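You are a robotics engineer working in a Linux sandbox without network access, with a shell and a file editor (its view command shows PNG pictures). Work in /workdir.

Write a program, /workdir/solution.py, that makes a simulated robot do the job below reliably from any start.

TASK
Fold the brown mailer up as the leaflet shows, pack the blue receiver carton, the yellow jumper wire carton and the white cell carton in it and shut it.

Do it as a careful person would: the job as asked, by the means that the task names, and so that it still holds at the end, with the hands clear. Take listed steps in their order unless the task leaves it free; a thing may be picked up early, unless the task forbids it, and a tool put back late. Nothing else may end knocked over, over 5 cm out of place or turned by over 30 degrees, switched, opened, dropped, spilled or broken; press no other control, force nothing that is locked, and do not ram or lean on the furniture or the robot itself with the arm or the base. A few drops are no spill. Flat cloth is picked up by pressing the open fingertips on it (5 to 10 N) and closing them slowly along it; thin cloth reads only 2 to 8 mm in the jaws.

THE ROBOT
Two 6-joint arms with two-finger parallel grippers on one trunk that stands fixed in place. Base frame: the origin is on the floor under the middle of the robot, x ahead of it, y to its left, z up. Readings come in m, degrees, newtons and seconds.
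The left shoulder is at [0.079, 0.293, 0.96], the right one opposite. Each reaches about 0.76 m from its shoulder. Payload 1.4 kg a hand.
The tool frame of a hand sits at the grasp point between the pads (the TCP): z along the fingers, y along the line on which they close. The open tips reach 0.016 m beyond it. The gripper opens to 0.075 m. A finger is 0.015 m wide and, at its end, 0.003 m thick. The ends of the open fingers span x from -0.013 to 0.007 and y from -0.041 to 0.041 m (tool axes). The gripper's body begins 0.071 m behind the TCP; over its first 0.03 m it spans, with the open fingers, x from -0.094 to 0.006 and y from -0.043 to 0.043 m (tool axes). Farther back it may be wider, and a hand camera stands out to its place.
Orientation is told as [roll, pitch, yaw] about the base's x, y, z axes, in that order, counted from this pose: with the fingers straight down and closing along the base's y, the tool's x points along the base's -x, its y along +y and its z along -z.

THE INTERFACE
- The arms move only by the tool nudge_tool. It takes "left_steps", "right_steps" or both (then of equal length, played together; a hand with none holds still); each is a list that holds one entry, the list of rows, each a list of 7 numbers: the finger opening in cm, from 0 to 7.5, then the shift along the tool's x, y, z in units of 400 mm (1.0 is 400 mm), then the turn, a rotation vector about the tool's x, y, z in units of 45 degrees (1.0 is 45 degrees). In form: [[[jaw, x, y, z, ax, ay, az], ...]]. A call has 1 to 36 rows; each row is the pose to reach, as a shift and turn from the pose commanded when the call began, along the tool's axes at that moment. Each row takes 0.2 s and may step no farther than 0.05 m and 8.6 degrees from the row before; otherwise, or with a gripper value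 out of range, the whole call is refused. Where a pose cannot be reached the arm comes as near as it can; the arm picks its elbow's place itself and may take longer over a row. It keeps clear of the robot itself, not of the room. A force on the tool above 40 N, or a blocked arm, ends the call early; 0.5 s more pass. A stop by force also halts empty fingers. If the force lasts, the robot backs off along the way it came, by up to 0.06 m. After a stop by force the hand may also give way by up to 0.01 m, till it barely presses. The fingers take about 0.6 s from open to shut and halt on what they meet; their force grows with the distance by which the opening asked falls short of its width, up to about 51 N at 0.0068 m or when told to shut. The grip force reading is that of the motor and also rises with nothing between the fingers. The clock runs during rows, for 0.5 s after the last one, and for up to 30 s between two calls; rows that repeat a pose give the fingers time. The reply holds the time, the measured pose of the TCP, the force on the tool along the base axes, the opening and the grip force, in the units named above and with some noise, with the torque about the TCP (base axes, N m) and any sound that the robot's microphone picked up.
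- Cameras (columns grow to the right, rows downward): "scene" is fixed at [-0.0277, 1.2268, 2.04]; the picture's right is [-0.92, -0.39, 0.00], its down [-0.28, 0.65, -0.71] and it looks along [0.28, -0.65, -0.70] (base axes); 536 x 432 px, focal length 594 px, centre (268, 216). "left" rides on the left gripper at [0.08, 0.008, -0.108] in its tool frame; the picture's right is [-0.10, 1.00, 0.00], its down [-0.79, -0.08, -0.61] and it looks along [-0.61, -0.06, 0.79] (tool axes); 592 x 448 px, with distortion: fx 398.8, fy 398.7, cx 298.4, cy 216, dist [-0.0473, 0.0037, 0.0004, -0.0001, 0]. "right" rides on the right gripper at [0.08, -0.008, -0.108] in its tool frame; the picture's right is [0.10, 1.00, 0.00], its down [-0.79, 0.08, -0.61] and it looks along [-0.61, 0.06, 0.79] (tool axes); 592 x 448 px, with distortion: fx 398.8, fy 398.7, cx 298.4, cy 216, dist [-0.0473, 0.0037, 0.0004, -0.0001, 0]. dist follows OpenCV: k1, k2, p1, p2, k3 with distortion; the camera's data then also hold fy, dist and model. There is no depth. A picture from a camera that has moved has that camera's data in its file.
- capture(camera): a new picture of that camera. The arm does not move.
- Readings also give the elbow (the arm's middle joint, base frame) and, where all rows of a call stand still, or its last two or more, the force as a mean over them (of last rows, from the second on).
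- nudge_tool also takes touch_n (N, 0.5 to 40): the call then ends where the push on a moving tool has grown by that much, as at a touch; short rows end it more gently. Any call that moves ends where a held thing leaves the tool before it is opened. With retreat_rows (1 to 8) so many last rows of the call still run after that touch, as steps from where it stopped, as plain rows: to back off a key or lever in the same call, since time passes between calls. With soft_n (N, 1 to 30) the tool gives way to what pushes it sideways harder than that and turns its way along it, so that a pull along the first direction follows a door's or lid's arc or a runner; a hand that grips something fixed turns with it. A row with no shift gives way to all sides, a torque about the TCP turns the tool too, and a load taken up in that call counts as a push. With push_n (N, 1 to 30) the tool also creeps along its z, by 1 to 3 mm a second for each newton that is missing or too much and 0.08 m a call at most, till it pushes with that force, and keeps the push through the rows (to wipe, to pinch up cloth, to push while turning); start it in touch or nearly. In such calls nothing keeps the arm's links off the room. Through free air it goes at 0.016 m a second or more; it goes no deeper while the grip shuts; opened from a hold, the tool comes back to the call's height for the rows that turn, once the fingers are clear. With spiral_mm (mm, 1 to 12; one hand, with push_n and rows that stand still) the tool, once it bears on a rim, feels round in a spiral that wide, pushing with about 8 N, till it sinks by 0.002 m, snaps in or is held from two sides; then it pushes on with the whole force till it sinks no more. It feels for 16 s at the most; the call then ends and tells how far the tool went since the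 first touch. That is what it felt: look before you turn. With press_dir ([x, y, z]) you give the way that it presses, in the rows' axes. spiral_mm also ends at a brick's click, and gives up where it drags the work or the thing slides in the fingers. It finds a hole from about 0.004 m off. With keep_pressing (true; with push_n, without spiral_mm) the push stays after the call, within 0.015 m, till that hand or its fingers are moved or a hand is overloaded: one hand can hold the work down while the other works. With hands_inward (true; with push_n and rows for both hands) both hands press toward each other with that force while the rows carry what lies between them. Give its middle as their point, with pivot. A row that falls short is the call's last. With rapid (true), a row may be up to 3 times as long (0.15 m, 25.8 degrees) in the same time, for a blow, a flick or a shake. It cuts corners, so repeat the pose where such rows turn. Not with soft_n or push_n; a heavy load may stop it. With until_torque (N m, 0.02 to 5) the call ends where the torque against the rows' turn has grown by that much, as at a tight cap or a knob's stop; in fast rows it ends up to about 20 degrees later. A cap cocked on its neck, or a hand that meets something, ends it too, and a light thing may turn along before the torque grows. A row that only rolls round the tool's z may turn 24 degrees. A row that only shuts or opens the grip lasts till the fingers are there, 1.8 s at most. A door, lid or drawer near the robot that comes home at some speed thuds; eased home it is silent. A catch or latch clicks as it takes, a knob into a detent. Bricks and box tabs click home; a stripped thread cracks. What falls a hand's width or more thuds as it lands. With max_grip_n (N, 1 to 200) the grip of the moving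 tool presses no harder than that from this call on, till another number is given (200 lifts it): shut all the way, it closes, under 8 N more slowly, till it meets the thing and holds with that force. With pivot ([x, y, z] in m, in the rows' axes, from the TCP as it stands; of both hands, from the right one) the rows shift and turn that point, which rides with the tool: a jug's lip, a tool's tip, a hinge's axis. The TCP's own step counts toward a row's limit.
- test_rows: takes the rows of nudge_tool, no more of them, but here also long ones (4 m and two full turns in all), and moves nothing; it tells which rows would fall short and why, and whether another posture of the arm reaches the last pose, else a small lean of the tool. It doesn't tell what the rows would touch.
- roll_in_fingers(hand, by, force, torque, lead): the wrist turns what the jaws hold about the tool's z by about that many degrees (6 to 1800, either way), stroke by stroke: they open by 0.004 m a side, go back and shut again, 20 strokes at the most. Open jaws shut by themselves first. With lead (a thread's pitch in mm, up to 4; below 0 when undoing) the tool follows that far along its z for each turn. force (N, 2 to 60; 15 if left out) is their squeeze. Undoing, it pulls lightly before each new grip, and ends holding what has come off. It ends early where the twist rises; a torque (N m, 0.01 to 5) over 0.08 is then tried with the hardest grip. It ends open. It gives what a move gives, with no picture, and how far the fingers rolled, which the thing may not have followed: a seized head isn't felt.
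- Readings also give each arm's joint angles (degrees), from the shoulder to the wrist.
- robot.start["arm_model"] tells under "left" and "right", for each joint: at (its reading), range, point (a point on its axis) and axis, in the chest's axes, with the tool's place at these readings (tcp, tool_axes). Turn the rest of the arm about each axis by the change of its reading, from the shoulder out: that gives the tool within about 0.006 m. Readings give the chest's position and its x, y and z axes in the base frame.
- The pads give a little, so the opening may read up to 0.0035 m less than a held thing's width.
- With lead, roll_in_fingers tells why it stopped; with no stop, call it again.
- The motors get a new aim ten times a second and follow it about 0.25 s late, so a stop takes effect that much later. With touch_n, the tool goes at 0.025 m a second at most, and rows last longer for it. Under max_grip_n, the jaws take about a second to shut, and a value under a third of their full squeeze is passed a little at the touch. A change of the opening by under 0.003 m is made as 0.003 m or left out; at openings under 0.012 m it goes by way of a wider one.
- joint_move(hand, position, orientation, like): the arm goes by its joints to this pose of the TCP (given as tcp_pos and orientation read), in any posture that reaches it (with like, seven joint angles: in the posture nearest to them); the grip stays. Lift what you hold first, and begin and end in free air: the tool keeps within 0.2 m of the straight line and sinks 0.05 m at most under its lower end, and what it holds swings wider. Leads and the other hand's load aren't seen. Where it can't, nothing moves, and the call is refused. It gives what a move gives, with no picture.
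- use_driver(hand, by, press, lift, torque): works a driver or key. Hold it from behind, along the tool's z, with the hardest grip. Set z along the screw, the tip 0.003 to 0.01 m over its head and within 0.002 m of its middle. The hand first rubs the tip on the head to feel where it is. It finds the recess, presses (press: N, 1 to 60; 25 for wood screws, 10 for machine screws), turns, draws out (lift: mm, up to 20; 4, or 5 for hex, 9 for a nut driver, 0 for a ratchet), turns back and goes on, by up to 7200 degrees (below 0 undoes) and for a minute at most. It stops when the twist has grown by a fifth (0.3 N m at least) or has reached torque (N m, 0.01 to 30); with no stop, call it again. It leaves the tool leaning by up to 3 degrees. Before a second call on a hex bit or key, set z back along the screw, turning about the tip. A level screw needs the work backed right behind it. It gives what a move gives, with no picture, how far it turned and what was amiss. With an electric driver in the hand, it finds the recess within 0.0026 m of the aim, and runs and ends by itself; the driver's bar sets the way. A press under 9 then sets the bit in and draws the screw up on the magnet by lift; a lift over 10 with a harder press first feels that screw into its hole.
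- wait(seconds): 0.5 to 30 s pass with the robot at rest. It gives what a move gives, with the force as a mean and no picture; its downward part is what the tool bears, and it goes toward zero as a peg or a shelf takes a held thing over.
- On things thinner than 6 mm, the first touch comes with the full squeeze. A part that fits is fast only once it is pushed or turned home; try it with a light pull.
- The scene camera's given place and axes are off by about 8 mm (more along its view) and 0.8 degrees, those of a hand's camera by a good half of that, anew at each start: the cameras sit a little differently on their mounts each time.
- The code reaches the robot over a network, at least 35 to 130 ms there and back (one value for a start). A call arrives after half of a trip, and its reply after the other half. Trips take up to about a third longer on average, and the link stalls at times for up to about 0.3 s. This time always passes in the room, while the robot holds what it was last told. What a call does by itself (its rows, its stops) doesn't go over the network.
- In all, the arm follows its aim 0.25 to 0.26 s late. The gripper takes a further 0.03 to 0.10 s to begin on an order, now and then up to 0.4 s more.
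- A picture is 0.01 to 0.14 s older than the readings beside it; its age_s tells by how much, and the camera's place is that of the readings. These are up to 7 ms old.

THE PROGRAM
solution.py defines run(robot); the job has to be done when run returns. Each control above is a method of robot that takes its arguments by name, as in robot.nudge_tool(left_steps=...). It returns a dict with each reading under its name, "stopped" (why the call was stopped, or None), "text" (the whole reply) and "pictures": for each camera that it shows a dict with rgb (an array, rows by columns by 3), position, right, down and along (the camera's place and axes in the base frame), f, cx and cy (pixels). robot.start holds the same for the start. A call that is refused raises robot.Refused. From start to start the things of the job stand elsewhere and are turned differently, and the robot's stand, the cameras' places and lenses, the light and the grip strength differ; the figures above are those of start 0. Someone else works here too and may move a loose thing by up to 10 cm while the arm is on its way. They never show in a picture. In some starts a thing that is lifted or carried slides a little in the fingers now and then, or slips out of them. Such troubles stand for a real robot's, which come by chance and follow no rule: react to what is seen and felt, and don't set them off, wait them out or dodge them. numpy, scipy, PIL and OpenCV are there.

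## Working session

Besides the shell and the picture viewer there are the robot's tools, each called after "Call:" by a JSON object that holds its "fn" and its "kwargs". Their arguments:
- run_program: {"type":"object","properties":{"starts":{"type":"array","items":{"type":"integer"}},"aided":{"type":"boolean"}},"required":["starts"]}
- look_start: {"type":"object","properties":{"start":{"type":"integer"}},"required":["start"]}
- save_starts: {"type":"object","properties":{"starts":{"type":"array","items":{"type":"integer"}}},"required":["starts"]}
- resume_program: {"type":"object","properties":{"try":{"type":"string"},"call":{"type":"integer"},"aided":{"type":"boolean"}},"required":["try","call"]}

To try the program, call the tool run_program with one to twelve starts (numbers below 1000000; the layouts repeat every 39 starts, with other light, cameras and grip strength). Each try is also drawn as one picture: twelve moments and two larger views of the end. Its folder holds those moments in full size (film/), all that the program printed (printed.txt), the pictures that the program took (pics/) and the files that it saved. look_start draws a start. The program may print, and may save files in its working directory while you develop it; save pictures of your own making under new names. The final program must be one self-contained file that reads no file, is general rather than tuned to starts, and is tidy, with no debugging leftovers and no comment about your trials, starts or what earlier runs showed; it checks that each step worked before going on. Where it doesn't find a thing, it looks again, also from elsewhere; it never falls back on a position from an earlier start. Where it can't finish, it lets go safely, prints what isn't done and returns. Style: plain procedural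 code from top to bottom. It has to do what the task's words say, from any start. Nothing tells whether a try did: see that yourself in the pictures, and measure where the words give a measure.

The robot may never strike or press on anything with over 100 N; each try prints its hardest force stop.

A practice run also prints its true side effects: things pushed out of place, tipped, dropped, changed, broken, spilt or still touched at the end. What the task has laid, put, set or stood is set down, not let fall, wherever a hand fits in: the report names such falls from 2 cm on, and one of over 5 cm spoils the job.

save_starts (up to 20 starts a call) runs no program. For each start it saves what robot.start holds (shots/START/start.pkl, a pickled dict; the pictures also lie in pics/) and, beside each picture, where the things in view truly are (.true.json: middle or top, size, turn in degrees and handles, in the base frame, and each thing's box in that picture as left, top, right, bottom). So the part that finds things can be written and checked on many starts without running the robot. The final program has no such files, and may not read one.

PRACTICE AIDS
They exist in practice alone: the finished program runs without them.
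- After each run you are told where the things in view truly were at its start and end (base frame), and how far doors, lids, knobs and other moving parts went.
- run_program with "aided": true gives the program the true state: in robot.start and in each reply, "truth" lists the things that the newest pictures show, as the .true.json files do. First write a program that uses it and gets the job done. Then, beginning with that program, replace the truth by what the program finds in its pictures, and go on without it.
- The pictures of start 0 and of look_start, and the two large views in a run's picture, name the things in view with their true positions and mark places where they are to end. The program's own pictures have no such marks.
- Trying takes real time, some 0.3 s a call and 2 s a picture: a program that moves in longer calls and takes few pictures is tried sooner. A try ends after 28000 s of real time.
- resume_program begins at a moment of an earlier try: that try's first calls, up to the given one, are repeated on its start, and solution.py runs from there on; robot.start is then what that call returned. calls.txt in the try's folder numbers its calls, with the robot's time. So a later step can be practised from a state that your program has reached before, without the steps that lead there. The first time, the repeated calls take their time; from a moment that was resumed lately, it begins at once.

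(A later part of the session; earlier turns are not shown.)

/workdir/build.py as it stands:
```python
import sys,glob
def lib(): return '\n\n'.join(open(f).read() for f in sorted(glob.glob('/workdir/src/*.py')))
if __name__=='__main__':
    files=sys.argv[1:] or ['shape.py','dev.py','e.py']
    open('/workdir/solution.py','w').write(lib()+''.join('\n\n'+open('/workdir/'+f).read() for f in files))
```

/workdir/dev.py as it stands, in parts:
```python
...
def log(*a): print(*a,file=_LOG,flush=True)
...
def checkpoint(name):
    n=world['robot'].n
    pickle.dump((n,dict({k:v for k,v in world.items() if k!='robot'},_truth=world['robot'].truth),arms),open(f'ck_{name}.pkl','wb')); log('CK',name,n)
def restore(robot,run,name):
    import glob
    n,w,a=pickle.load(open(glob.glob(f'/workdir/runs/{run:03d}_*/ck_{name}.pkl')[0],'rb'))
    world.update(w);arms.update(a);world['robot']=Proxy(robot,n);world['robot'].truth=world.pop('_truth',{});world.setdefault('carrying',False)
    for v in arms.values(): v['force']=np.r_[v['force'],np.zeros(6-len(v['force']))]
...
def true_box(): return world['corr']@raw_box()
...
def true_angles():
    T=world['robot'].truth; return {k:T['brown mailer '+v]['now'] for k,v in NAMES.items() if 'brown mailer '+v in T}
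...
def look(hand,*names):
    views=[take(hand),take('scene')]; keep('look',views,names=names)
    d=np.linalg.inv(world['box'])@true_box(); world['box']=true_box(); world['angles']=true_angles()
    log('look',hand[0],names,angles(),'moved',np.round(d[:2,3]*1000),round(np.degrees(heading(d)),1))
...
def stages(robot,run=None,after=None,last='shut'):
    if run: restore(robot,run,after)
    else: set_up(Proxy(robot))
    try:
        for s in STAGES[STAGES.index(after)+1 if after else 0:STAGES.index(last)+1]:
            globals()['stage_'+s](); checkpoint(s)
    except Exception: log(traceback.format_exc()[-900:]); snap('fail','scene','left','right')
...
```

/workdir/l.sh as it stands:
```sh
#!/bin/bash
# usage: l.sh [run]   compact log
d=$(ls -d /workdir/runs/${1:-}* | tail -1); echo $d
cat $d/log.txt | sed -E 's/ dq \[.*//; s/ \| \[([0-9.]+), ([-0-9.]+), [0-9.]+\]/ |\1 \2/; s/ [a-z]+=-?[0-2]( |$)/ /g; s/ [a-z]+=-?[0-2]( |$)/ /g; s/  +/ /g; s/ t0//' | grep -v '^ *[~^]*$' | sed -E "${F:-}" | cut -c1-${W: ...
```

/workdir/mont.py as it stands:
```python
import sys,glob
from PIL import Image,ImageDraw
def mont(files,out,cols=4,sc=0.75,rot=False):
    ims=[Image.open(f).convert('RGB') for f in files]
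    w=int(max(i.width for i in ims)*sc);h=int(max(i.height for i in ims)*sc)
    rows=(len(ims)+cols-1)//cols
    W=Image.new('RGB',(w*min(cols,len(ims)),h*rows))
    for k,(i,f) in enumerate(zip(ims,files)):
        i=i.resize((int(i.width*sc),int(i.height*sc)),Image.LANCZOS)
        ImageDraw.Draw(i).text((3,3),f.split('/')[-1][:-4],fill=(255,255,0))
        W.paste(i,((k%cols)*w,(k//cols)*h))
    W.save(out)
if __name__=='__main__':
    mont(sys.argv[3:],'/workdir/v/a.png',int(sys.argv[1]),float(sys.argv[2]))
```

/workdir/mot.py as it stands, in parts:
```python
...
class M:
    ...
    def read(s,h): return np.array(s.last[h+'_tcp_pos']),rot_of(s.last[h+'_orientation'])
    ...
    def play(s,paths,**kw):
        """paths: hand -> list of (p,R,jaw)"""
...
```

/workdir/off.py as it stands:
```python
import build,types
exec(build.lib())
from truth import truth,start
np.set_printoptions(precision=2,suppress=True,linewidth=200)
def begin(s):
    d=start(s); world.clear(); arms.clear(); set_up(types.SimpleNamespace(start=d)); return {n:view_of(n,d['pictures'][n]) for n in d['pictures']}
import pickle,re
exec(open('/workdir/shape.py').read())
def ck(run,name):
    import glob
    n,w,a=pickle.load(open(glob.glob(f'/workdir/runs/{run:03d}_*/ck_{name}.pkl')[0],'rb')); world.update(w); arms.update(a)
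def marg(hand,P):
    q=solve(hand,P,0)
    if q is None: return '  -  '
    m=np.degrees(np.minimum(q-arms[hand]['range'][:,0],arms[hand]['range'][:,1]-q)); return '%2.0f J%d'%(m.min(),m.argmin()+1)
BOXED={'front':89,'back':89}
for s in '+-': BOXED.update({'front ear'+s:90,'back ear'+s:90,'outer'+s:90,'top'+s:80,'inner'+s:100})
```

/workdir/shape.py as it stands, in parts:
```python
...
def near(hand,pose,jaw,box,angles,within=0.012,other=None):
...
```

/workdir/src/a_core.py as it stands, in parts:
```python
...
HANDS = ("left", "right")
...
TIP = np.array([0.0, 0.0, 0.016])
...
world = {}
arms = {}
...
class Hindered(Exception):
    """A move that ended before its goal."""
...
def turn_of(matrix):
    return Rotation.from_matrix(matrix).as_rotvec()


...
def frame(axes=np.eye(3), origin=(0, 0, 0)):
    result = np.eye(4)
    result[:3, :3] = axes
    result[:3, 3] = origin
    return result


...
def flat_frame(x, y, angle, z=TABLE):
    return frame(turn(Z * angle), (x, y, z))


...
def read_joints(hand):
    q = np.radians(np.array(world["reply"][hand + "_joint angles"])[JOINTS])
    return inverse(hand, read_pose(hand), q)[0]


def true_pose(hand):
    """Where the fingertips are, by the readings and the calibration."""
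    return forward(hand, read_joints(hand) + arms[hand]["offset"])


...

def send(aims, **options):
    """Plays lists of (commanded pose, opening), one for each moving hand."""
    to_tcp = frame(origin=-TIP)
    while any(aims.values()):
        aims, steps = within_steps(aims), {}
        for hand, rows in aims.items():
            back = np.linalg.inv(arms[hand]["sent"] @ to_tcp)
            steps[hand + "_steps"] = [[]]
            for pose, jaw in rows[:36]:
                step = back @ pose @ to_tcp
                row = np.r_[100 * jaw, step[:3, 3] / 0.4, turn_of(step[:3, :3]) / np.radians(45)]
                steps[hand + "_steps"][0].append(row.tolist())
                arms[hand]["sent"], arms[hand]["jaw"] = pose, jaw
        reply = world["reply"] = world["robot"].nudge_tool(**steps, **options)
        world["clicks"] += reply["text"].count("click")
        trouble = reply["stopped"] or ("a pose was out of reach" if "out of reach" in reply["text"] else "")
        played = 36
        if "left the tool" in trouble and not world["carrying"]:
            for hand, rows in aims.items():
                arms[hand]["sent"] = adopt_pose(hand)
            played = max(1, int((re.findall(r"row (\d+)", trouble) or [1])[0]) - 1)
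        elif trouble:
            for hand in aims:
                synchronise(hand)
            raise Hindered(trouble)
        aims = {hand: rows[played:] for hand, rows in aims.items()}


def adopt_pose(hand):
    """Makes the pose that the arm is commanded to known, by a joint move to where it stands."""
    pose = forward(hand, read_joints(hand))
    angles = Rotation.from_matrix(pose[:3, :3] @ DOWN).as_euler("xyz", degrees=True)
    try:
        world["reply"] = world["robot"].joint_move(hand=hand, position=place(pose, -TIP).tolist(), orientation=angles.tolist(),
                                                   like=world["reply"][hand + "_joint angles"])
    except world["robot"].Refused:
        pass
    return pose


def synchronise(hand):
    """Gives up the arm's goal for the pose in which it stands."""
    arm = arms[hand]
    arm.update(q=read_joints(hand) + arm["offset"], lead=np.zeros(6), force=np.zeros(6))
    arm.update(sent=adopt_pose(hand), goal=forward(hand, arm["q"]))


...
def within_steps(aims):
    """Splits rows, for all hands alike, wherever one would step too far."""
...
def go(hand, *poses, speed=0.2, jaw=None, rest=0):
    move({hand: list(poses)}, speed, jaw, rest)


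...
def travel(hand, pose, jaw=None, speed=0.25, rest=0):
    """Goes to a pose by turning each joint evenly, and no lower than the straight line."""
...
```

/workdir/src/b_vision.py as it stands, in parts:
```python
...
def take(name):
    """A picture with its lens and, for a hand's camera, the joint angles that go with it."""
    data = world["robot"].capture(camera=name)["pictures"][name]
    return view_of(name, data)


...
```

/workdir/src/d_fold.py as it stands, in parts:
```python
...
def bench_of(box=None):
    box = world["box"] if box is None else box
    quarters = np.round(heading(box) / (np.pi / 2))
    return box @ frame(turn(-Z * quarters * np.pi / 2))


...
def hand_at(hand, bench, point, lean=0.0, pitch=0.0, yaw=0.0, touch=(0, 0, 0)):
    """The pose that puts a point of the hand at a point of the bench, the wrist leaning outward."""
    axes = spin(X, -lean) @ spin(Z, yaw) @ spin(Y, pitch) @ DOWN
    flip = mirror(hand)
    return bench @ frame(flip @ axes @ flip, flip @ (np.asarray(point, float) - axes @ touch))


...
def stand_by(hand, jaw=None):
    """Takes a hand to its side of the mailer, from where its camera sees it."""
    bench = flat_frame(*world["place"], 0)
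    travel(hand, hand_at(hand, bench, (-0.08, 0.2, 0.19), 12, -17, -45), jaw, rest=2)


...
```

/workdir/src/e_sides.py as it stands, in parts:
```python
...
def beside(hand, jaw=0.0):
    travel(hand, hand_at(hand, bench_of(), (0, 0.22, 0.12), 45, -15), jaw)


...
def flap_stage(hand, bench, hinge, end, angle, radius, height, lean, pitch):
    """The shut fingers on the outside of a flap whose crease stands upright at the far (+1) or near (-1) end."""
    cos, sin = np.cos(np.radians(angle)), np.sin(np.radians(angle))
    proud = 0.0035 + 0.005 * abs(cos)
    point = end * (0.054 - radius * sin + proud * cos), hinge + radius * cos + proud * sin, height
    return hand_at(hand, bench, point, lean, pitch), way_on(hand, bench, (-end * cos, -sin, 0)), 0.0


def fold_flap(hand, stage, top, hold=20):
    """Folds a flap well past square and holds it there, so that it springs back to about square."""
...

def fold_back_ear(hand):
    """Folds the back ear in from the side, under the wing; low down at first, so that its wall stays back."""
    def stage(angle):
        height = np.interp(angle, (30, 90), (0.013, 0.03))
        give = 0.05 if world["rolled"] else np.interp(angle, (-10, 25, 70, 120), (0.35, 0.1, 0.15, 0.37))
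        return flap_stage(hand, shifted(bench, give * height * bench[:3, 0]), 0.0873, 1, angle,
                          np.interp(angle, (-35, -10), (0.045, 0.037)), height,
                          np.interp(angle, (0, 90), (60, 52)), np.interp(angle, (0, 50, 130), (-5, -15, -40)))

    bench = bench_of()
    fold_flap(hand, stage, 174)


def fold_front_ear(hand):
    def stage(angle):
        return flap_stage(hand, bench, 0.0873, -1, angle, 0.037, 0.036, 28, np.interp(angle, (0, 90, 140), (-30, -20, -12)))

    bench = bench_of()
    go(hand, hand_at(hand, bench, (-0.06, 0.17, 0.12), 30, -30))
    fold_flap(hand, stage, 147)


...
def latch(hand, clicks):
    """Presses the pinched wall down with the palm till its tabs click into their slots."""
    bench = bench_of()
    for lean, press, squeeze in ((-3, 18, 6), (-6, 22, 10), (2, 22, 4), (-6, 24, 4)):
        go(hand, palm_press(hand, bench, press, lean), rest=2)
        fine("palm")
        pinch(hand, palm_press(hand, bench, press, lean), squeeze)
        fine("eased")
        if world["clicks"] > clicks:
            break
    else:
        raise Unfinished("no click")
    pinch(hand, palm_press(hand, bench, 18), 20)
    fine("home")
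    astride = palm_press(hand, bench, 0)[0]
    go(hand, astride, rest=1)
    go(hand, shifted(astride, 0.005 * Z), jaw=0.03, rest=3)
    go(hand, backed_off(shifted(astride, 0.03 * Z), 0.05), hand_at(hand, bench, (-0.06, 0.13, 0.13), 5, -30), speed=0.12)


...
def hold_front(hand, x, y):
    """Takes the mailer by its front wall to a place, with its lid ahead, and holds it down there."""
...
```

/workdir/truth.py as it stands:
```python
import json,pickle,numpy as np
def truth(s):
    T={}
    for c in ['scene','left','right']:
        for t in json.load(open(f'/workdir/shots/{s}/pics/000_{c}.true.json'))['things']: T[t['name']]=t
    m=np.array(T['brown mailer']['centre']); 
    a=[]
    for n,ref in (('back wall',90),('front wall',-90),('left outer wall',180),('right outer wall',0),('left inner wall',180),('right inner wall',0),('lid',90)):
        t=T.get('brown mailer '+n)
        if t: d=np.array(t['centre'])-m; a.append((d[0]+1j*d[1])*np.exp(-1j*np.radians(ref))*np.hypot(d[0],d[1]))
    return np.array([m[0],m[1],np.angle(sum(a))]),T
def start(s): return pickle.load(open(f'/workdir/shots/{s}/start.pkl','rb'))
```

```bash
cd /workdir && cat > o1.py <<'E'
from off import *
ck(71,'right')
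hand='left'; box=flat_frame(0.418,0.125,-np.pi/2); bench=bench_of(box); world['box']=box
H=hand_at('right',bench,(-0.0545,0.044,0.038),0,-40,-90)
for a in (30,60,90,110,130,150,170):
  ang={k:v for k,v in BOXED.items() if k.endswith('+')}; ang.update({'front':88,'back':88,'back ear-':min(a,172)})
  for h,lean,pitch in ((None,None,None),(0.024,52,-45),(0.024,45,-45),(0.03,40,-40)):
    if h is None: h,lean,pitch=np.interp(a,(30,90),(0.013,0.03)),np.interp(a,(0,90),(60,52)),np.interp(a,(0,50,130),(-5,-15,-40))
    elif a<110: continue
    P=flap_stage(hand,bench,0.0873,1,a,0.037,h,lean,pitch)[0]
    print(a,h,lean,pitch,near(hand,P,0,box,ang,0.012,H))
E
python3 o1.py
```

```text
30 0.013 57.333333333333336 -11.0 back ear-:-1(f--0) outer-:8(f+-0) table:11(f+)
60 0.0215 54.666666666666664 -18.125 back ear-:-1(f-0)
90 0.03 52.0 -27.5 back ear-:-1(f-0)
110 0.03 52.0 -33.75 back ear-:2(f-0)
110 0.024 52 -45 front ear-:2(body91) back ear-:1(f-0)
110 0.024 45 -45 front ear-:4(body91) back ear-:1(f-0)
110 0.03 40 -40 back ear-:2(f-0)
130 0.03 52.0 -40.0 front ear-:9(body99) back ear-:4(f-0)
130 0.024 52 -45 front ear-:-0(body99) back ear-:5(f-0)
130 0.024 45 -45 front ear-:1(body99) back ear-:4(f-0)
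130 0.03 40 -40 back ear-:4(f-0) wing-:10(f-72)
150 0.03 52.0 -40.0 front ear-:10(body107) back ear-:5(f-0) wing-:3(f-72)
150 0.024 52 -45 front ear-:1(body107) back ear-:5(f-0)
150 0.024 45 -45 front ear-:2(body107) back ear-:5(f-0)
150 0.03 40 -40 back ear-:4(f-0) wing-:2(f-72)
170 0.03 52.0 -40.0 back:10(f+28) lid:11(f-32) back ear-:4(f-0) wing-:-1(f-76)
170 0.024 52 -45 back:10(f+0) front ear-:12(body107) back ear-:5(f-0) wing-:2(f-72)
170 0.024 45 -45 back:11(f+0) front ear-:12(body107) back ear-:5(f-0) wing-:2(f-72)
170 0.03 40 -40 back:10(f+32) lid:11(f-40) back ear-:4(f-0) wing-:-1(f-76)
```

```bash
cd /workdir && python3 - <<'E'
p='src/e_sides.py'; s=open(p).read()
s=s.replace("fold_flap(hand, stage, 174)",'fold_flap(hand, stage, 149 if world["rolled"] else 174)')
s=s.replace("""    fold_back_ear(hand)
    fold_front_ear(hand)
""","""    fold_back_ear(hand)
    stand_by(hand, 0.075)
    look(hand, "back", "back ear" + sign)
    fold_front_ear(hand)
""")
s=s.replace("go(hand, hand_at(hand, bench, (-0.06, 0.17, 0.12), 30, -30))","travel(hand, hand_at(hand, bench, (-0.06, 0.17, 0.12), 30, -30), 0.0)")
s=s.replace("((-3, 18, 6), (-6, 22, 10), (2, 22, 4), (-6, 24, 4))","((-6, 22, 8), (-8, 24, 12), (0, 24, 4), (-6, 24, 4))")
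open(p,'w').write(s)
E
cat > e.py <<'E'
def run(robot): stages(robot,71,'right')
E
python3 build.py
```

```text
(no output)
```

Call:
{"fn": "resume_program", "kwargs": {"try": "071_start2", "call": 291, "aided": true}}

```text
start 2: the program ran to its end; ended at 854 s after 125 calls; force stops 0; side effects: spares box is still touched; spares box left back ear is still touched; spares box left side is still touched; spares box lid is still touched; picture: runs/072_start2/film.png
truly, at the start (base frame, m): brown mailer middle [0.432, 0.118, 0.741], turned -93.0 degrees; blue receiver carton middle [0.301, -0.089, 0.748], turned 82.0 degrees; brown mailer inside top [0.436, 0.118, 0.743], turned -93.0 degrees; yellow jumper wire carton middle [0.376, -0.183, 0.748], turned 23.0 degrees; white cell carton middle [0.542, -0.108, 0.749], turned 130.0 degrees; brown mailer front wall middle [0.347, 0.122, 0.741], turned to 0.0 degrees (shut 90.0, open 0.0); brown mailer right inner wall middle [0.423, -0.073, 0.741], turned to 0.0 degrees (shut 90.0, open 0.0); brown mailer left front ear middle [0.354, 0.233, 0.741], turned to -0.0 degrees (shut 90.0, open 0.0); brown mailer right front ear middle [0.343, 0.011, 0.741], turned to -0.0 degrees (shut 90.0, open 0.0); brown mailer right wall top middle [0.424, -0.039, 0.741], turned to 0.0 degrees (shut 90.0, open 0.0); brown mailer left outer wall middle [0.438, 0.24, 0.741], turned to -0.0 degrees (shut 90.0, open 0.0); brown mailer right outer wall middle [0.426, -0.004, 0.741], turned to -0.0 degrees (shut 90.0, open 0.0); brown mailer left wall top middle [0.44, 0.275, 0.741], turned to 0.0 degrees (shut 90.0, open 0.0); brown mailer back wall middle [0.518, 0.114, 0.741], turned to -0.0 degrees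 (shut 90.0, open 0.0); brown mailer left inner wall middle [0.442, 0.309, 0.741], turned to 0.0 degrees (shut 90.0, open 0.0); brown mailer right back ear middle [0.511, 0.003, 0.741], turned to 0.0 degrees (shut 90.0, open 0.0)
truly, at the end (base frame, m): brown mailer middle [0.416, 0.121, 0.741], turned -92.0 degrees; blue receiver carton middle [0.31, -0.14, 0.748], turned 78.0 degrees; brown mailer inside top [0.42, 0.121, 0.743], turned -92.0 degrees; yellow jumper wire carton middle [0.376, -0.183, 0.748], turned 23.0 degrees; white cell carton middle [0.555, -0.147, 0.749], turned 125.0 degrees; brown mailer left back ear middle [0.448, 0.208, 0.771], turned to 89.1 degrees (shut 90.0, open 0.0); brown mailer left outer wall middle [0.419, 0.243, 0.742], turned to 0.1 degrees (shut 90.0, open 0.0); brown mailer left front ear middle [0.371, 0.232, 0.772], turned to 18.6 degrees (shut 90.0, open 0.0); brown mailer left wall top middle [0.42, 0.278, 0.742], turned to -0.0 degrees (shut 90.0, open 0.0); brown mailer back wall middle [0.469, 0.119, 0.773], turned to 91.0 degrees (shut 90.0, open 0.0); brown mailer left inner wall middle [0.421, 0.312, 0.742], turned to -0.0 degrees (shut 90.0, open 0.0); brown mailer left lid wing middle [0.474, 0.222, 0.857], turned to -1.3 degrees (shut 90.0, open 0.0); brown mailer front wall middle [0.361, 0.122, 0.773], turned to 88.5 degrees (shut 90.0, open 0.0); brown mailer lid middle [0.47, 0.119, 0.857], turned to -2.8 degrees (shut 90.0, open 0.0); brown mailer right inner wall middle [0.413, 0.037, 0.773], turned to 87.2 degrees (shut 90.0, open 0.0); brown mailer right outer wall middle [0.413, 0.03, 0.773], turned to 89.6 degrees (shut 90.0, open 0.0)
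truly, parts that move: brown mailer front wall turns from 90 (shut) to 0 (open) degrees: 0 at the start, 0 to 88.8 on the way, 88.5 at the end; brown mailer right inner wall turns from 90 (shut) to 0 (open) degrees: 0 at the start, 0 to 107.2 on the way, 87.2 at the end; brown mailer left front ear turns from 90 (shut) to 0 (open) degrees: -0 at the start, -1.1 to 41.9 on the way, 18.6 at the end; brown mailer right front ear turns from 90 (shut) to 0 (open) degrees: -0 at the start, -1.1 to 146.9 on the way, 89.5 at the end; brown mailer right wall top turns from 90 (shut) to 0 (open) degrees: 0 at the start, -0.1 to 98.8 on the way, 92.3 at the end; brown mailer left outer wall turns from 90 (shut) to 0 (open) degrees: -0 at the start, -0 to 1 on the way, 0.1 at the end; brown mailer right outer wall turns from 90 (shut) to 0 (open) degrees: -0 at the start, -0 to 90.4 on the way, 89.6 at the end; brown mailer left wall top turns from 90 (shut) to 0 (open) degrees: 0 at the start, -0.1 to 0 on the way, -0 at the end
```

```bash
cd /workdir && F='/^ [lr] at/d; s/rbe=(89|90) rfe=90 riw=87 row=90 rwt=9.//' W=220 N=200 ./l.sh
```

```text
/workdir/runs/072_start2
front 0.0027
look l ('back',) bw=88 fw=89  |0.416 0.124 -91.0 moved [-0. -0.] 0.5
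flap bw=88 fw=88 lbe=172 llwg=-3  |0.419 0.123 -92.0
look l ('back', 'back ear-') bw=88 fw=88 lbe=104  |0.42 0.123 -92.0 moved [1. 4.] -1.3
flap fw=88 lbe=103 lfe=19  |0.422 0.121 -94.0
look l ('back', 'back ear-', 'front ear-') bw=88 fw=88 lbe=103 lfe=19  |0.422 0.121 -93.0 moved [2. 2.] -1.1
CK ears- 354
let bw=88 fw=88 lbe=103 lfe=19  |0.422 0.122 -93.0
r75 bw=88 fw=89 lbe=103 lfe=19  |0.422 0.123 -93.0
r155 bw=88 fw=89 lbe=103 lfe=19  |0.422 0.123 -92.0
j13 front=88.7 back=88.5 front ear+=89.5 back ear+=89.5 outer+=89.6 top+=92.4 inner+=87.0 front ear-=18.6 back ear-=106.1 w [0.012, 0.0027] clicks 2
pinched front=88.5 back=88.5 front ear+=89.5 back ear+=89.5 outer+=89.6 top+=92.3 inner+=87.0 front ear-=18.6 back ear-=90.3 w [0.0027, 0.0027] clicks 2
CK astride- 393
palm front=88.5 back=91.0 front ear+=89.5 back ear+=89.5 outer+=89.6 top+=92.3 inner+=87.2 front ear-=18.6 back ear-=91.6 w [0.0036, 0.0747] clicks 2
eased front=88.5 back=91.2 front ear+=89.5 back ear+=89.5 outer+=89.6 top+=92.3 inner+=87.2 front ear-=18.6 back ear-=91.8 w [0.0039, 0.0747] clicks 2
palm front=88.5 back=91.2 front ear+=89.5 back ear+=89.5 outer+=89.6 top+=92.3 inner+=87.2 front ear-=18.6 back ear-=91.7 w [0.0045, 0.0747] clicks 2
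eased front=88.5 back=91.2 front ear+=89.5 back ear+=89.5 outer+=89.6 top+=92.3 inner+=87.2 front ear-=18.6 back ear-=91.6 w [0.0045, 0.0747] clicks 2
palm front=88.5 back=91.2 front ear+=89.5 back ear+=89.5 outer+=89.6 top+=92.3 inner+=87.2 front ear-=18.6 back ear-=88.4 w [0.0027, 0.0747] clicks 2
eased front=88.5 back=91.2 front ear+=89.5 back ear+=89.5 outer+=89.6 top+=92.3 inner+=87.2 front ear-=18.6 back ear-=88.4 w [0.0027, 0.0747] clicks 2
palm front=88.5 back=91.0 front ear+=89.5 back ear+=89.5 outer+=89.6 top+=92.3 inner+=87.2 front ear-=18.6 back ear-=89.1 w [0.0039, 0.0747] clicks 2
eased front=88.5 back=91.0 front ear+=89.5 back ear+=89.5 outer+=89.6 top+=92.3 inner+=87.2 front ear-=18.6 back ear-=89.1 w [0.0039, 0.0747] clicks 2
Traceback (most recent call last):
 File "solution.py", line 1701, in stages
 globals()['stage_'+s](); checkpoint(s)
 File "solution.py", line 1473, in stage_left
 fold_side("left")
 File "solution.py", line 1132, in fold_side
 latch(hand, clicks)
 File "solution.py", line 1071, in latch
 raise Unfinished("no click")
<run_path>.Unfinished: no click
fail bw=91 fw=88 lbe=89 lfe=19 ld=-3 rbe=90 riw=87 row=90 |0.416 0.121 -92.0
```

```bash
cd /workdir && grep -n "fold_flap(" src/*.py; head -8 runs/072*/log.txt | cut -c1-200;  python3 mont.py 4 0.75 $(ls runs/072*/s*.png | head -8)
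```

```text
src/e_sides.py:26:def fold_flap(hand, stage, top, hold=20):
src/e_sides.py:47:    fold_flap(hand, stage, 149 if world["rolled"] else 174)
src/e_sides.py:56:    fold_flap(hand, stage, 147)
src/g_lid.py:62:    fold_flap(hand, stage, top)
front 0.0027
look l ('back',) bw=88 fw=89 lfe=-1 rbe=90 rfe=90 riw=87 rlwg=-1 row=90 rwt=93 | [0.416, 0.124, 0.742] -91.0 t0 moved [-0. -0.] 0.5
    l at [45.  56.2 56.2] goal [29.8 59.6 30. ] dq [ 0.4  3.5 -0.4  0.6  2.8 -3.3] F [-6.2, 1.8, 4.1]
flap bw=88 fw=88 lbe=172 lfe=-1 llwg=-3 ld=-1 rbe=90 rfe=90 riw=87 row=90 rwt=92 | [0.419, 0.123, 0.741] -92.0 t0
look l ('back', 'back ear-') bw=88 fw=88 lbe=104 lfe=-1 llwg=-1 ld=-1 rbe=90 rfe=90 riw=87 rlwg=-1 row=90 rwt=92 | [0.42, 0.123, 0.742] -92.0 t0 moved [1. 4.] -1.3
    l at [-2.4 70.3 67.5] goal [-27.4  60.5  36. ] dq [ 4.6  4.2  4.   7.1 -0.  -0.8] F [5.9, 11.8, 6.7]
flap fw=88 lbe=103 lfe=19 llwg=-2 rbe=90 rfe=90 riw=87 row=90 rwt=92 | [0.422, 0.121, 0.741] -94.0 t0
look l ('back', 'back ear-', 'front ear-') bw=88 fw=88 lbe=103 lfe=19 llwg=-1 ld=-1 rbe=90 rfe=90 riw=87 rlwg=-1 row=90 rwt=92 | [0.422, 0.121, 0.742] -93.0 t0 moved [2. 2.] -1.1
```

View /workdir/v/a.png

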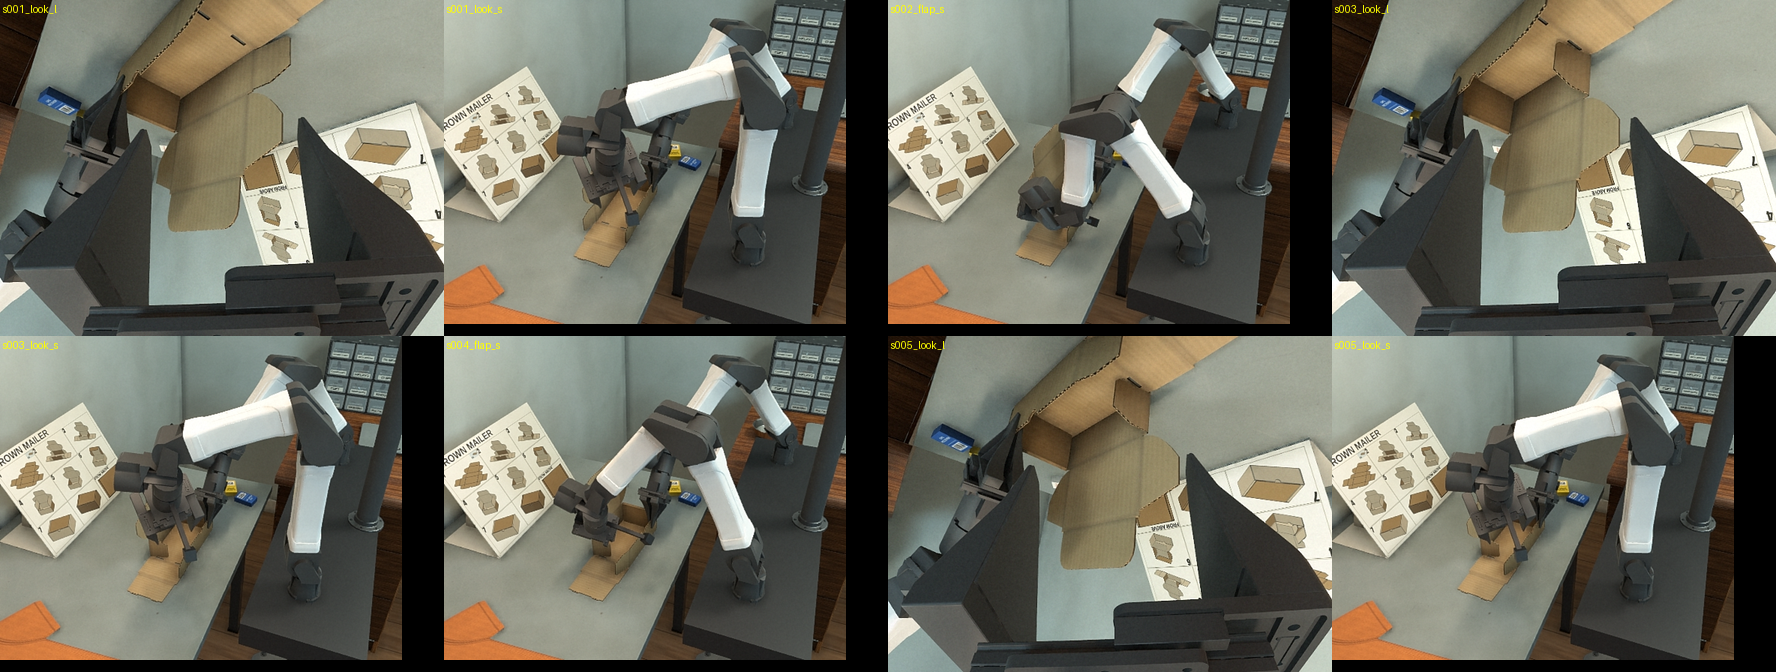

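```bash
cd /workdir && cat > e.py <<'E'
def trace(hand,force,lag):
    take('scene'); take(hand); B=np.linalg.inv(bench_of(true_box())); a=true_angles()
    log(f'    f={force:.1f} lag={lag*1000:.1f}',np.round((B@true_pose(hand))[:3,3]*1000),np.round((B@arms[hand]['goal'])[:3,3]*1000),round(a['back ear-']),round(a['front ear-']),near(hand,true_pose(hand),0,true_box(),a,0.004,true_pose('right')),np.round(np.degrees(read_joints(hand))))
@guarded
def run(robot):
    restore(robot,71,'right'); hand='left'
    hold_front("right", 0.41, 0.13)
    stand_by(hand, 0.075); look(hand, "back"); checkpoint('held'); beside(hand)
    fold_back_ear(hand)
    stand_by(hand, 0.075); look(hand, "back"); checkpoint('be')
    fold_front_ear(hand)
E
python3 build.py
```

```text
(no output)
```

Call:
{"fn": "resume_program", "kwargs": {"try": "071_start2", "call": 291, "aided": true}}

```text
start 2: the program ran to its end; ended at 779 s after 119 calls; force stops 0; side effects: spares box front is still touched; picture: runs/073_start2/film.png
truly, at the start (base frame, m): brown mailer middle [0.432, 0.118, 0.741], turned -93.0 degrees; blue receiver carton middle [0.301, -0.089, 0.748], turned 82.0 degrees; brown mailer inside top [0.436, 0.118, 0.743], turned -93.0 degrees; yellow jumper wire carton middle [0.376, -0.183, 0.748], turned 23.0 degrees; white cell carton middle [0.542, -0.108, 0.749], turned 130.0 degrees; brown mailer front wall middle [0.347, 0.122, 0.741], turned to 0.0 degrees (shut 90.0, open 0.0); brown mailer right inner wall middle [0.423, -0.073, 0.741], turned to 0.0 degrees (shut 90.0, open 0.0); brown mailer left front ear middle [0.354, 0.233, 0.741], turned to -0.0 degrees (shut 90.0, open 0.0); brown mailer right front ear middle [0.343, 0.011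, 0.741], turned to -0.0 degrees (shut 90.0, open 0.0); brown mailer right wall top middle [0.424, -0.039, 0.741], turned to 0.0 degrees (shut 90.0, open 0.0); brown mailer left outer wall middle [0.438, 0.24, 0.741], turned to -0.0 degrees (shut 90.0, open 0.0); brown mailer right outer wall middle [0.426, -0.004, 0.741], turned to -0.0 degrees (shut 90.0, open 0.0); brown mailer left wall top middle [0.44, 0.275, 0.741], turned to 0.0 degrees (shut 90.0, open 0.0); brown mailer back wall middle [0.518, 0.114, 0.741], turned to -0.0 degrees (shut 90.0, open 0.0); brown mailer left inner wall middle [0.442, 0.309, 0.741], turned to 0.0 degrees (shut 90.0, open 0.0); brown mailer right back ear middle [0.511, 0.003, 0.741], turned to 0.0 degrees (shut 90.0, open 0.0)
truly, at the end (base frame, m): brown mailer middle [0.424, 0.118, 0.742], turned -95.0 degrees; blue receiver carton middle [0.31, -0.14, 0.748], turned 78.0 degrees; brown mailer inside top [0.428, 0.118, 0.743], turned -95.0 degrees; yellow jumper wire carton middle [0.376, -0.183, 0.748], turned 23.0 degrees; white cell carton middle [0.555, -0.147, 0.749], turned 125.0 degrees; brown mailer front wall middle [0.37, 0.122, 0.773], turned to 88.4 degrees (shut 90.0, open 0.0); brown mailer right inner wall middle [0.418, 0.034, 0.773], turned to 86.8 degrees (shut 90.0, open 0.0); brown mailer right wall top middle [0.417, 0.03, 0.804], turned to 92.5 degrees (shut 90.0, open 0.0); brown mailer right outer wall middle [0.417, 0.027, 0.773], turned to 89.6 degrees (shut 90.0, open 0.0); brown mailer right back ear middle [0.448, 0.028, 0.772], turned to 89.5 degrees (shut 90.0, open 0.0); brown mailer left front ear middle [0.384, 0.232, 0.772], turned to 14.0 degrees (shut 90.0, open 0.0); brown mailer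 left lid wing middle [0.491, 0.216, 0.857], turned to -1.2 degrees (shut 90.0, open 0.0); brown mailer back wall middle [0.479, 0.113, 0.773], turned to 88.2 degrees (shut 90.0, open 0.0); brown mailer left wall top middle [0.437, 0.275, 0.742], turned to -0.0 degrees (shut 90.0, open 0.0); brown mailer left outer wall middle [0.434, 0.24, 0.742], turned to 0.2 degrees (shut 90.0, open 0.0); brown mailer left back ear middle [0.463, 0.197, 0.772], turned to 103.4 degrees (shut 90.0, open 0.0)
truly, parts that move: brown mailer front wall turns from 90 (shut) to 0 (open) degrees: 0 at the start, 0 to 88.9 on the way, 88.4 at the end; brown mailer right inner wall turns from 90 (shut) to 0 (open) degrees: 0 at the start, 0 to 86.8 on the way, 86.8 at the end; brown mailer left front ear turns from 90 (shut) to 0 (open) degrees: -0 at the start, -0.9 to 36.2 on the way, 14 at the end; brown mailer right front ear turns from 90 (shut) to 0 (open) degrees: -0 at the start, -0 to 89.5 on the way, 89.5 at the end; brown mailer right wall top turns from 90 (shut) to 0 (open) degrees: 0 at the start, 0 to 92.8 on the way, 92.5 at the end; brown mailer left outer wall turns from 90 (shut) to 0 (open) degrees: -0 at the start, -0 to 0.3 on the way, 0.2 at the end; brown mailer right outer wall turns from 90 (shut) to 0 (open) degrees: -0 at the start, -0 to 89.6 on the way, 89.6 at the end; brown mailer left wall top turns from 90 (shut) to 0 (open) degrees: 0 at the start, 0 to 0 on the way, -0 at the end
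```

```bash
cd /workdir && F='s/rbe=(89|90) rfe=90 riw=87 row=90 rwt=9.//' W=220 N=200 ./l.sh
```

```text
/workdir/runs/073_start2
front 0.0024
look l ('back',) bw=88 fw=89  |0.417 0.122 -91.0 moved [2. 1.] 0.1
CK held 305
 f=1.5 lag=8.9 [ 70. 114. 35.] [ 60. 125. 13.] -4 -1 back ear-:-0(f-24) [-13. 66. 71. 53. 27. -18.]
 f=2.8 lag=7.7 [ 68. 115. 34.] [ 60. 125. 13.] -3 -1 back ear-:-1(f-24) [-13. 66. 71. 53. 27. -18.]
 f=3.9 lag=5.4 [ 66. 115. 34.] [ 59. 125. 13.] -1 -1 back ear-:-1(f-24) [-13. 66. 71. 54. 28. -18.]
 f=4.7 lag=-5.0 [ 51. 110. 33.] [ 51. 124. 13.] 23 -1 back ear-:-1(f-8) [-13. 62. 80. 46. 28. -14.]
 f=4.1 lag=-5.3 [ 45. 109. 36.] [ 43. 122. 13.] 36 -1 back ear-:-1(f-4) [-13. 56. 90. 36. 28. -10.]
 f=3.4 lag=-6.2 [ 39. 105. 40.] [ 35. 118. 17.] 50 -1 back ear-:-1(f-8) [-13. 51. 99. 24. 28. -4.]
 f=2.7 lag=-4.6 [ 36. 101. 45.] [ 28. 112. 21.] 58 -1 back ear-:-1(f-8) [-13. 46. 108. 11. 29. 2.]
 f=2.1 lag=-4.6 [32. 96. 48.] [ 22. 104. 24.] 74 -1 back ear-:-1(f-4) [-12. 41. 117. -3. 31. 10.]
 f=1.4 lag=-3.9 [32. 90. 52.] [19. 95. 28.] 88 -1 back ear-:-1(f+0) [-11. 38. 125. -16. 34. 17.]
 f=0.6 lag=-4.3 [33. 84. 54.] [17. 87. 30.] 104 -1 back ear-:-1(f--0) [ -9. 36. 131. -28. 38. 24.]
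 f=0.0 lag=-6.4 [33. 78. 53.] [18. 80. 30.] 120 -1 back ear-:0(f-0) [ -8. 36. 135. -39. 41. 30.]
 f=0.0 lag=-9.1 [30. 69. 50.] [18. 73. 30.] 138 -1 back ear-:3(f-0) [ -6. 37. 140. -50. 45. 35.]
 f=0.0 lag=-11.2 [32. 62. 51.] [22. 67. 30.] 156 -1 [ -4. 38. 141. -55. 47. 38.]
 f=0.0 lag=-13.5 [41. 58. 54.] [27. 61. 30.] 172 -1 [ -3. 38. 139. -55. 48. 40.]
 l at [43.8 56.8 54.2] goal [29.8 59.6 30. ]
flap bw=88 fw=88 lbe=172 llwg=-4 rfe=90 riw=87 row=90 rwt=93 |0.419 0.121 -93.0
look l ('back',) bw=88 fw=88 lbe=104  |0.421 0.121 -93.0 moved [0. 4.] -1.6
CK be 356
 f=1.5 lag=-20.2 [-39. 121. 57.] [-59. 125. 36.] 104 31 front ear-:3(f-0) [ -8. 14. 144. -11. 57. 5.]
 f=0.0 lag=-16.8 [-34. 120. 56.] [-50. 125. 36.] 104 36 front ear-:2(f-0) [ -8. 16. 141. -8. 57. 5.]
 f=0.0 lag=-16.4 [-24. 120. 57.] [-41. 123. 36.] 104 14 [ -8. 18. 137. -5. 57. 5.]
 f=0.0 lag=-14.7 [-16. 115. 58.] [-33. 119. 36.] 104 14 [ -7. 19. 134. -3. 58. 5.]
 f=0.0 lag=-11.7 [ -9. 110. 58.] [-26. 113. 36.] 104 14 [ -5. 21. 131. -1. 58. 6.]
 f=0.0 lag=-8.3 [ -3. 102. 59.] [-20. 105. 36.] 104 14 [ -4. 22. 128. 2. 59. 6.]
 f=0.0 lag=-4.8 [ 0. 93. 59.] [-17. 96. 36.] 104 14 [ -2. 23. 126. 4. 59. 7.]
 f=0.0 lag=-0.2 [ 4. 85. 61.] [-16. 87. 36.] 104 14 [ -1. 24. 124. 6. 60. 8.]
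 f=0.0 lag=8.0 [ 7. 81. 63.] [-17. 80. 36.] 104 14 wing-:3(f-68) [ 0. 24. 122. 8. 60. 8.]
 f=1.1 lag=7.1 [ 6. 80. 64.] [-17. 80. 36.] 104 14 wing-:3(f-68) [ 0. 24. 121. 9. 60. 8.]
 f=2.1 lag=6.2 [ 6. 79. 64.] [-17. 80. 36.] 104 14 wing-:3(f-68) [ 0. 24. 121. 9. 60. 9.]
 f=2.9 lag=15.2 [ 3. 77. 66.] [-20. 73. 36.] 104 14 wing-:2(f-68) [ 1. 25. 119. 12. 60. 9.]
 f=4.7 lag=13.6 [ 1. 76. 66.] [-20. 73. 36.] 104 14 wing-:3(f-68) [ 1. 25. 119. 13. 60. 9.]
 f=6.0 lag=12.3 [ 1. 75. 67.] [-21. 74. 36.] 103 14 wing-:3(f-68) [ 1. 25. 119. 13. 60. 10.]
 f=6.0 lag=15.4 [-11. 73. 69.] [-29. 69. 36.] 103 14 wing-:2(f+72) [ 2. 25. 118. 17. 60. 10.]
 f=6.0 lag=23.9 [-12. 72. 69.] [-34. 62. 36.] 103 14 wing-:2(f+72) [ 2. 25. 118. 17. 60. 10.]
 l at [-4.6 69.2 68.6] goal [-27.4 60.5 36. ]
flap fw=88 lbe=103 lfe=14 llwg=3  |0.425 0.118 -95.0
```

```bash
cd /workdir; python3 - <<'E'
p='src/a_core.py'; s=open(p).read()
a=s.index("def send("); b=s.index("def adopt_pose")
s=s[:a]+'''def play(aims, **options):
    """One call of rows (commanded pose, opening) for each moving hand; tells what cut it short, if anything."""
    to_tcp, steps = frame(origin=-TIP), {}
    for hand, rows in aims.items():
        back = np.linalg.inv(arms[hand]["sent"] @ to_tcp)
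        steps[hand + "_steps"] = [[]]
        for pose, jaw in rows[:36]:
            step = back @ pose @ to_tcp
            row = np.r_[100 * jaw, step[:3, 3] / 0.4, turn_of(step[:3, :3]) / np.radians(45)]
            steps[hand + "_steps"][0].append(row.tolist())
            arms[hand]["sent"], arms[hand]["jaw"] = pose, jaw
    reply = world["reply"] = world["robot"].nudge_tool(**steps, **options)
    world["clicks"] += reply["text"].count("click")
    return reply["stopped"] or ("a pose was out of reach" if "out of reach" in reply["text"] else "")


def send(aims, **options):
    """Plays any number of rows. A stop also unloads the resting hand, which then gets its command again."""
    while any(aims.values()):
        aims, played = within_steps(aims), 36
        trouble = play(aims, **options)
        if world["reply"]["stopped"]:
            for hand in set(HANDS) - set(aims):
                row, arms[hand]["sent"] = (arms[hand]["sent"], arms[hand]["jaw"]), adopt_pose(hand)
                if play(within_steps({hand: [row]})):
                    synchronise(hand)
        if "left the tool" in trouble and not world["carrying"]:
            for hand in aims:
                arms[hand]["sent"] = adopt_pose(hand)
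            played = max(1, int((re.findall(r"row (\\d+)", trouble) or [1])[0]) - 1)
        elif trouble:
            for hand in aims:
                synchronise(hand)
            raise Hindered(trouble)
        aims = {hand: rows[played:] for hand, rows in aims.items()}


'''+s[b:]
open(p,'w').write(s)
E
cat > e.py <<'E'
def run(robot): stages(robot,71,'round')
E
python3 build.py
```

```text
(no output)
```

Call:
{"fn": "resume_program", "kwargs": {"try": "071_start2", "call": 180, "aided": true}}

```text
start 2: the program ran to its end; ended at 849 s after 231 calls; force stops 0; side effects: spares box left side is still touched; spares box left inner is still touched; spares box left roll is still touched; picture: runs/074_start2/film.png
truly, at the start (base frame, m): brown mailer middle [0.432, 0.118, 0.741], turned -93.0 degrees; blue receiver carton middle [0.301, -0.089, 0.748], turned 82.0 degrees; brown mailer inside top [0.436, 0.118, 0.743], turned -93.0 degrees; yellow jumper wire carton middle [0.376, -0.183, 0.748], turned 23.0 degrees; white cell carton middle [0.542, -0.108, 0.749], turned 130.0 degrees; brown mailer front wall middle [0.347, 0.122, 0.741], turned to 0.0 degrees (shut 90.0, open 0.0); brown mailer right inner wall middle [0.423, -0.073, 0.741], turned to 0.0 degrees (shut 90.0, open 0.0); brown mailer left front ear middle [0.354, 0.233, 0.741], turned to -0.0 degrees (shut 90.0, open 0.0); brown mailer right front ear middle [0.343, 0.011, 0.741], turned to -0.0 degrees (shut 90.0, open 0.0); brown mailer right wall top middle [0.424, -0.039, 0.741], turned to 0.0 degrees (shut 90.0, open 0.0); brown mailer left outer wall middle [0.438, 0.24, 0.741], turned to -0.0 degrees (shut 90.0, open 0.0); brown mailer right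 outer wall middle [0.426, -0.004, 0.741], turned to -0.0 degrees (shut 90.0, open 0.0); brown mailer left wall top middle [0.44, 0.275, 0.741], turned to 0.0 degrees (shut 90.0, open 0.0); brown mailer back wall middle [0.518, 0.114, 0.741], turned to -0.0 degrees (shut 90.0, open 0.0); brown mailer left inner wall middle [0.442, 0.309, 0.741], turned to 0.0 degrees (shut 90.0, open 0.0); brown mailer right back ear middle [0.511, 0.003, 0.741], turned to 0.0 degrees (shut 90.0, open 0.0)
truly, at the end (base frame, m): brown mailer middle [0.42, 0.122, 0.741], turned -93.0 degrees; blue receiver carton middle [0.31, -0.14, 0.748], turned 78.0 degrees; brown mailer inside top [0.424, 0.121, 0.743], turned -93.0 degrees; yellow jumper wire carton middle [0.376, -0.183, 0.748], turned 23.0 degrees; white cell carton middle [0.555, -0.147, 0.749], turned 125.0 degrees; brown mailer left back ear middle [0.455, 0.207, 0.772], turned to 90.9 degrees (shut 90.0, open 0.0); brown mailer left outer wall middle [0.425, 0.212, 0.773], turned to 90.4 degrees (shut 90.0, open 0.0); brown mailer left inner wall middle [0.425, 0.205, 0.776], turned to 109.6 degrees (shut 90.0, open 0.0); brown mailer left wall top middle [0.425, 0.208, 0.806], turned to 68.8 degrees (shut 90.0, open 0.0); brown mailer left front ear middle [0.394, 0.21, 0.772], turned to 90.9 degrees (shut 90.0, open 0.0); brown mailer back wall middle [0.474, 0.118, 0.773], turned to 89.1 degrees (shut 90.0, open 0.0); brown mailer left lid wing middle [0.483, 0.221, 0.857], turned to -1.3 degrees (shut 90.0, open 0.0); brown mailer front wall middle [0.365, 0.125, 0.773], turned to 87.9 degrees (shut 90.0, open 0.0); brown mailer lid middle [0.477, 0.118, 0.857], turned to -1.2 degrees (shut 90.0, open 0.0); brown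 mailer right inner wall middle [0.415, 0.038, 0.774], turned to 94.2 degrees (shut 90.0, open 0.0); brown mailer right outer wall middle [0.415, 0.031, 0.773], turned to 89.6 degrees (shut 90.0, open 0.0)
truly, parts that move: brown mailer front wall turns from 90 (shut) to 0 (open) degrees: 0 at the start, 0 to 89.6 on the way, 87.9 at the end; brown mailer right inner wall turns from 90 (shut) to 0 (open) degrees: 0 at the start, 0 to 107.2 on the way, 94.2 at the end; brown mailer left front ear turns from 90 (shut) to 0 (open) degrees: -0 at the start, -1.1 to 150.8 on the way, 90.9 at the end; brown mailer right front ear turns from 90 (shut) to 0 (open) degrees: -0 at the start, -1.1 to 145.7 on the way, 89.5 at the end; brown mailer right wall top turns from 90 (shut) to 0 (open) degrees: 0 at the start, -0.1 to 99 on the way, 85.2 at the end; brown mailer left outer wall turns from 90 (shut) to 0 (open) degrees: -0 at the start, -0 to 90.5 on the way, 90.4 at the end; brown mailer right outer wall turns from 90 (shut) to 0 (open) degrees: -0 at the start, -0 to 90.4 on the way, 89.6 at the end; brown mailer left wall top turns from 90 (shut) to 0 (open) degrees: 0 at the start, -0.1 to 98.9 on the way, 68.8 at the end
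```

```bash
cd /workdir && F='/^ [lr] at/d; s/rbe=(89|90) rfe=(89|90) riw=[89]. row=90 rwt=[89].//; s/front ear.=89.5 back ear.=89.5//g' W=200 N=200 ./l.sh
```

```text
/workdir/runs/074_start2
look r ('back',) bw=73 fw=88 lbe=-11 |0.44 0.152 -91.0 moved [-4. 3.] 0.5
flap bw=63 fw=88 rbe=167 |0.441 0.152 -91.0
look r ('back', 'back ear+') bw=65 fw=88 lbe=-11 rbe=102 |0.441 0.152 -91.0 moved [-0. 1.] 0.3
flap bw=65 fw=88 lbe=-11 rbe=102 rfe=140 |0.441 0.152 -91.0
look r ('back', 'back ear+', 'front ear+') bw=65 fw=88 lbe=-11 rbe=102 rfe=87 |0.441 0.152 -91.0 moved [ 0. -0.] -0.2
CK ears+ 225
upright bw=86 fw=88 lbe=-11 rbe=102 rfe=87 |0.442 0.153 -90.0
let bw=86 fw=88 lbe=-11 rbe=102 rfe=89 row=83 |0.441 0.153 -91.0
r75 bw=86 fw=88 rbe=102 rfe=90 riw=12 row=90 rwt=64 |0.441 0.152 -91.0
r155 bw=88 fw=88 rbe=90 rfe=90 riw=56 row=90 rwt=99 |0.441 0.152 -91.0
 ! 267 stopped in row 3 (right hand): the held thing left the tool; the commanded pose is now the measured one stopped in row 3 (right hand): the held thing left the tool; the commanded pose is now th
 ! 273 stopped in row 3 (right hand): the held thing left the tool; the commanded pose is now the measured one stopped in row 3 (right hand): the held thing left the tool; the commanded pose is now th
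j13 front=88.4 back=87.2 front ear+=89.5 back ear+=90.1 outer+=89.8 top+=69.5 inner+=107.0 back ear-=-10.8 w [0.0027, 0.0123] clicks 0
pinched front=88.2 back=87.1  outer+=89.9 top+=75.6 inner+=104.6 back ear-=-10.8 w [0.0024, 0.0087] clicks 0
CK astride+ 281
 ! 286 heard: click, click
palm front=88.1 back=87.2 front ear+=90.0 back ear+=90.0 outer+=90.4 top+=81.3 inner+=99.0 back ear-=-10.8 w [0.0744, 0.0102] clicks 2
eased front=88.1 back=87.2 front ear+=90.0 back ear+=90.0 outer+=90.4 top+=85.2 inner+=95.2 back ear-=-10.8 w [0.0744, 0.0108] clicks 2
home front=88.1 back=87.4  outer+=89.6 top+=85.5 inner+=95.0 back ear-=-10.8 w [0.0744, 0.0093] clicks 2
look r ('outer+', 'inner+') fw=88 lbe=-11  |0.443 0.154 -88.0 moved [1. 2.] 2.8
CK right 297
front 0.0027
look l ('back',) bw=88 fw=88  |0.416 0.122 -91.0 moved [ 1. -0.] 0.2
flap bw=88 fw=90 lbe=161  |0.418 0.122 -92.0 t2
look l ('back', 'back ear-') bw=88 fw=90 lbe=98  |0.419 0.122 -92.0 t2 moved [0. 3.] -0.9
flap bw=88 fw=88 lbe=98 lfe=146  |0.419 0.122 -92.0
look l ('back', 'back ear-', 'front ear-') bw=88 fw=88 lbe=98 lfe=90  |0.419 0.123 -91.0 moved [-1. 0.] 1.1
CK ears- 349
let bw=88 fw=88 lfe=90 low=40  |0.419 0.123 -91.0
r75 fw=88 lbe=98 lfe=90 liw=11 low=90 lwt=68 rfe=90 riw=94 row=90 rwt=85 |0.419 0.123 -91.0
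r155 bw=89 fw=88 lbe=91 lfe=90 liw=56 low=90 lwt=99 rfe=90 riw=94 row=90 rwt=85 |0.419 0.124 -91.0
j13 front=87.8 back=89.1  outer+=89.6 top+=85.2 inner+=94.2 front ear-=90.4 back ear-=91.1 outer-=90.4 top-=70.6 inner-=102.7 w [0.0153, 0.0027] clicks 2
pinched front=87.8 back=89.1  outer+=89.6 top+=85.2 inner+=94.2 front ear-=90.0 back ear-=91.1 outer-=90.0 top-=70.4 inner-=103.9 w [0.0144, 0.0027] clicks 2
CK astride- 388
palm front=87.9 back=89.1  outer+=89.6 top+=85.2 inner+=94.2 front ear-=92.1 back ear-=92.2 outer-=90.5 top-=69.4 inner-=105.5 w [0.0162, 0.0747] clicks 2
eased front=87.9 back=89.1  outer+=89.6 top+=85.2 inner+=94.2 front ear-=92.0 back ear-=92.1 outer-=90.4 top-=69.3 inner-=105.9 w [0.0168, 0.0747] clicks 2
palm front=87.9 back=89.1  outer+=89.6 top+=85.2 inner+=94.2 front ear-=92.0 back ear-=92.0 outer-=90.5 top-=69.2 inner-=106.2 w [0.0186, 0.0747] clicks 2
eased front=87.9 back=89.1  outer+=89.6 top+=85.2 inner+=94.2 front ear-=91.9 back ear-=92.0 outer-=90.4 top-=69.1 inner-=106.6 w [0.0186, 0.0747] clicks 2
palm front=87.9 back=89.1  outer+=89.6 top+=85.2 inner+=94.2  outer-=89.8 top-=69.6 inner-=108.6 w [0.012, 0.0747] clicks 2
eased front=87.9 back=89.1  outer+=89.6 top+=85.2 inner+=94.2  outer-=89.8 top-=69.7 inner-=108.6 w [0.0111, 0.0747] clicks 2
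palm front=87.9 back=89.1  outer+=89.6 top+=85.2 inner+=94.2 front ear-=90.9 back ear-=91.0 outer-=90.4 top-=68.9 inner-=109.5 w [0.0147, 0.0747] clicks 2
eased front=87.9 back=89.1  outer+=89.6 top+=85.2 inner+=94.2 front ear-=90.9 back ear-=90.9 outer-=90.4 top-=68.8 inner-=109.5 w [0.0147, 0.0747] clicks 2
Traceback (most recent call last):
 File "solution.py", line 1710, in stages
 globals()['stage_'+s](); checkpoint(s)
 File "solution.py", line 1482, in stage_left
 fold_side("left")
 File "solution.py", line 1141, in fold_side
 latch(hand, clicks)
 File "solution.py", line 1080, in latch
 raise Unfinished("no click")
<run_path>.Unfinished: no click
fail bw=89 fw=88 lbe=91 lfe=91 liw=110 low=90 lwt=69 rbe=90 riw=94 row=90 rwt=85 |0.42 0.122 -93.0
```

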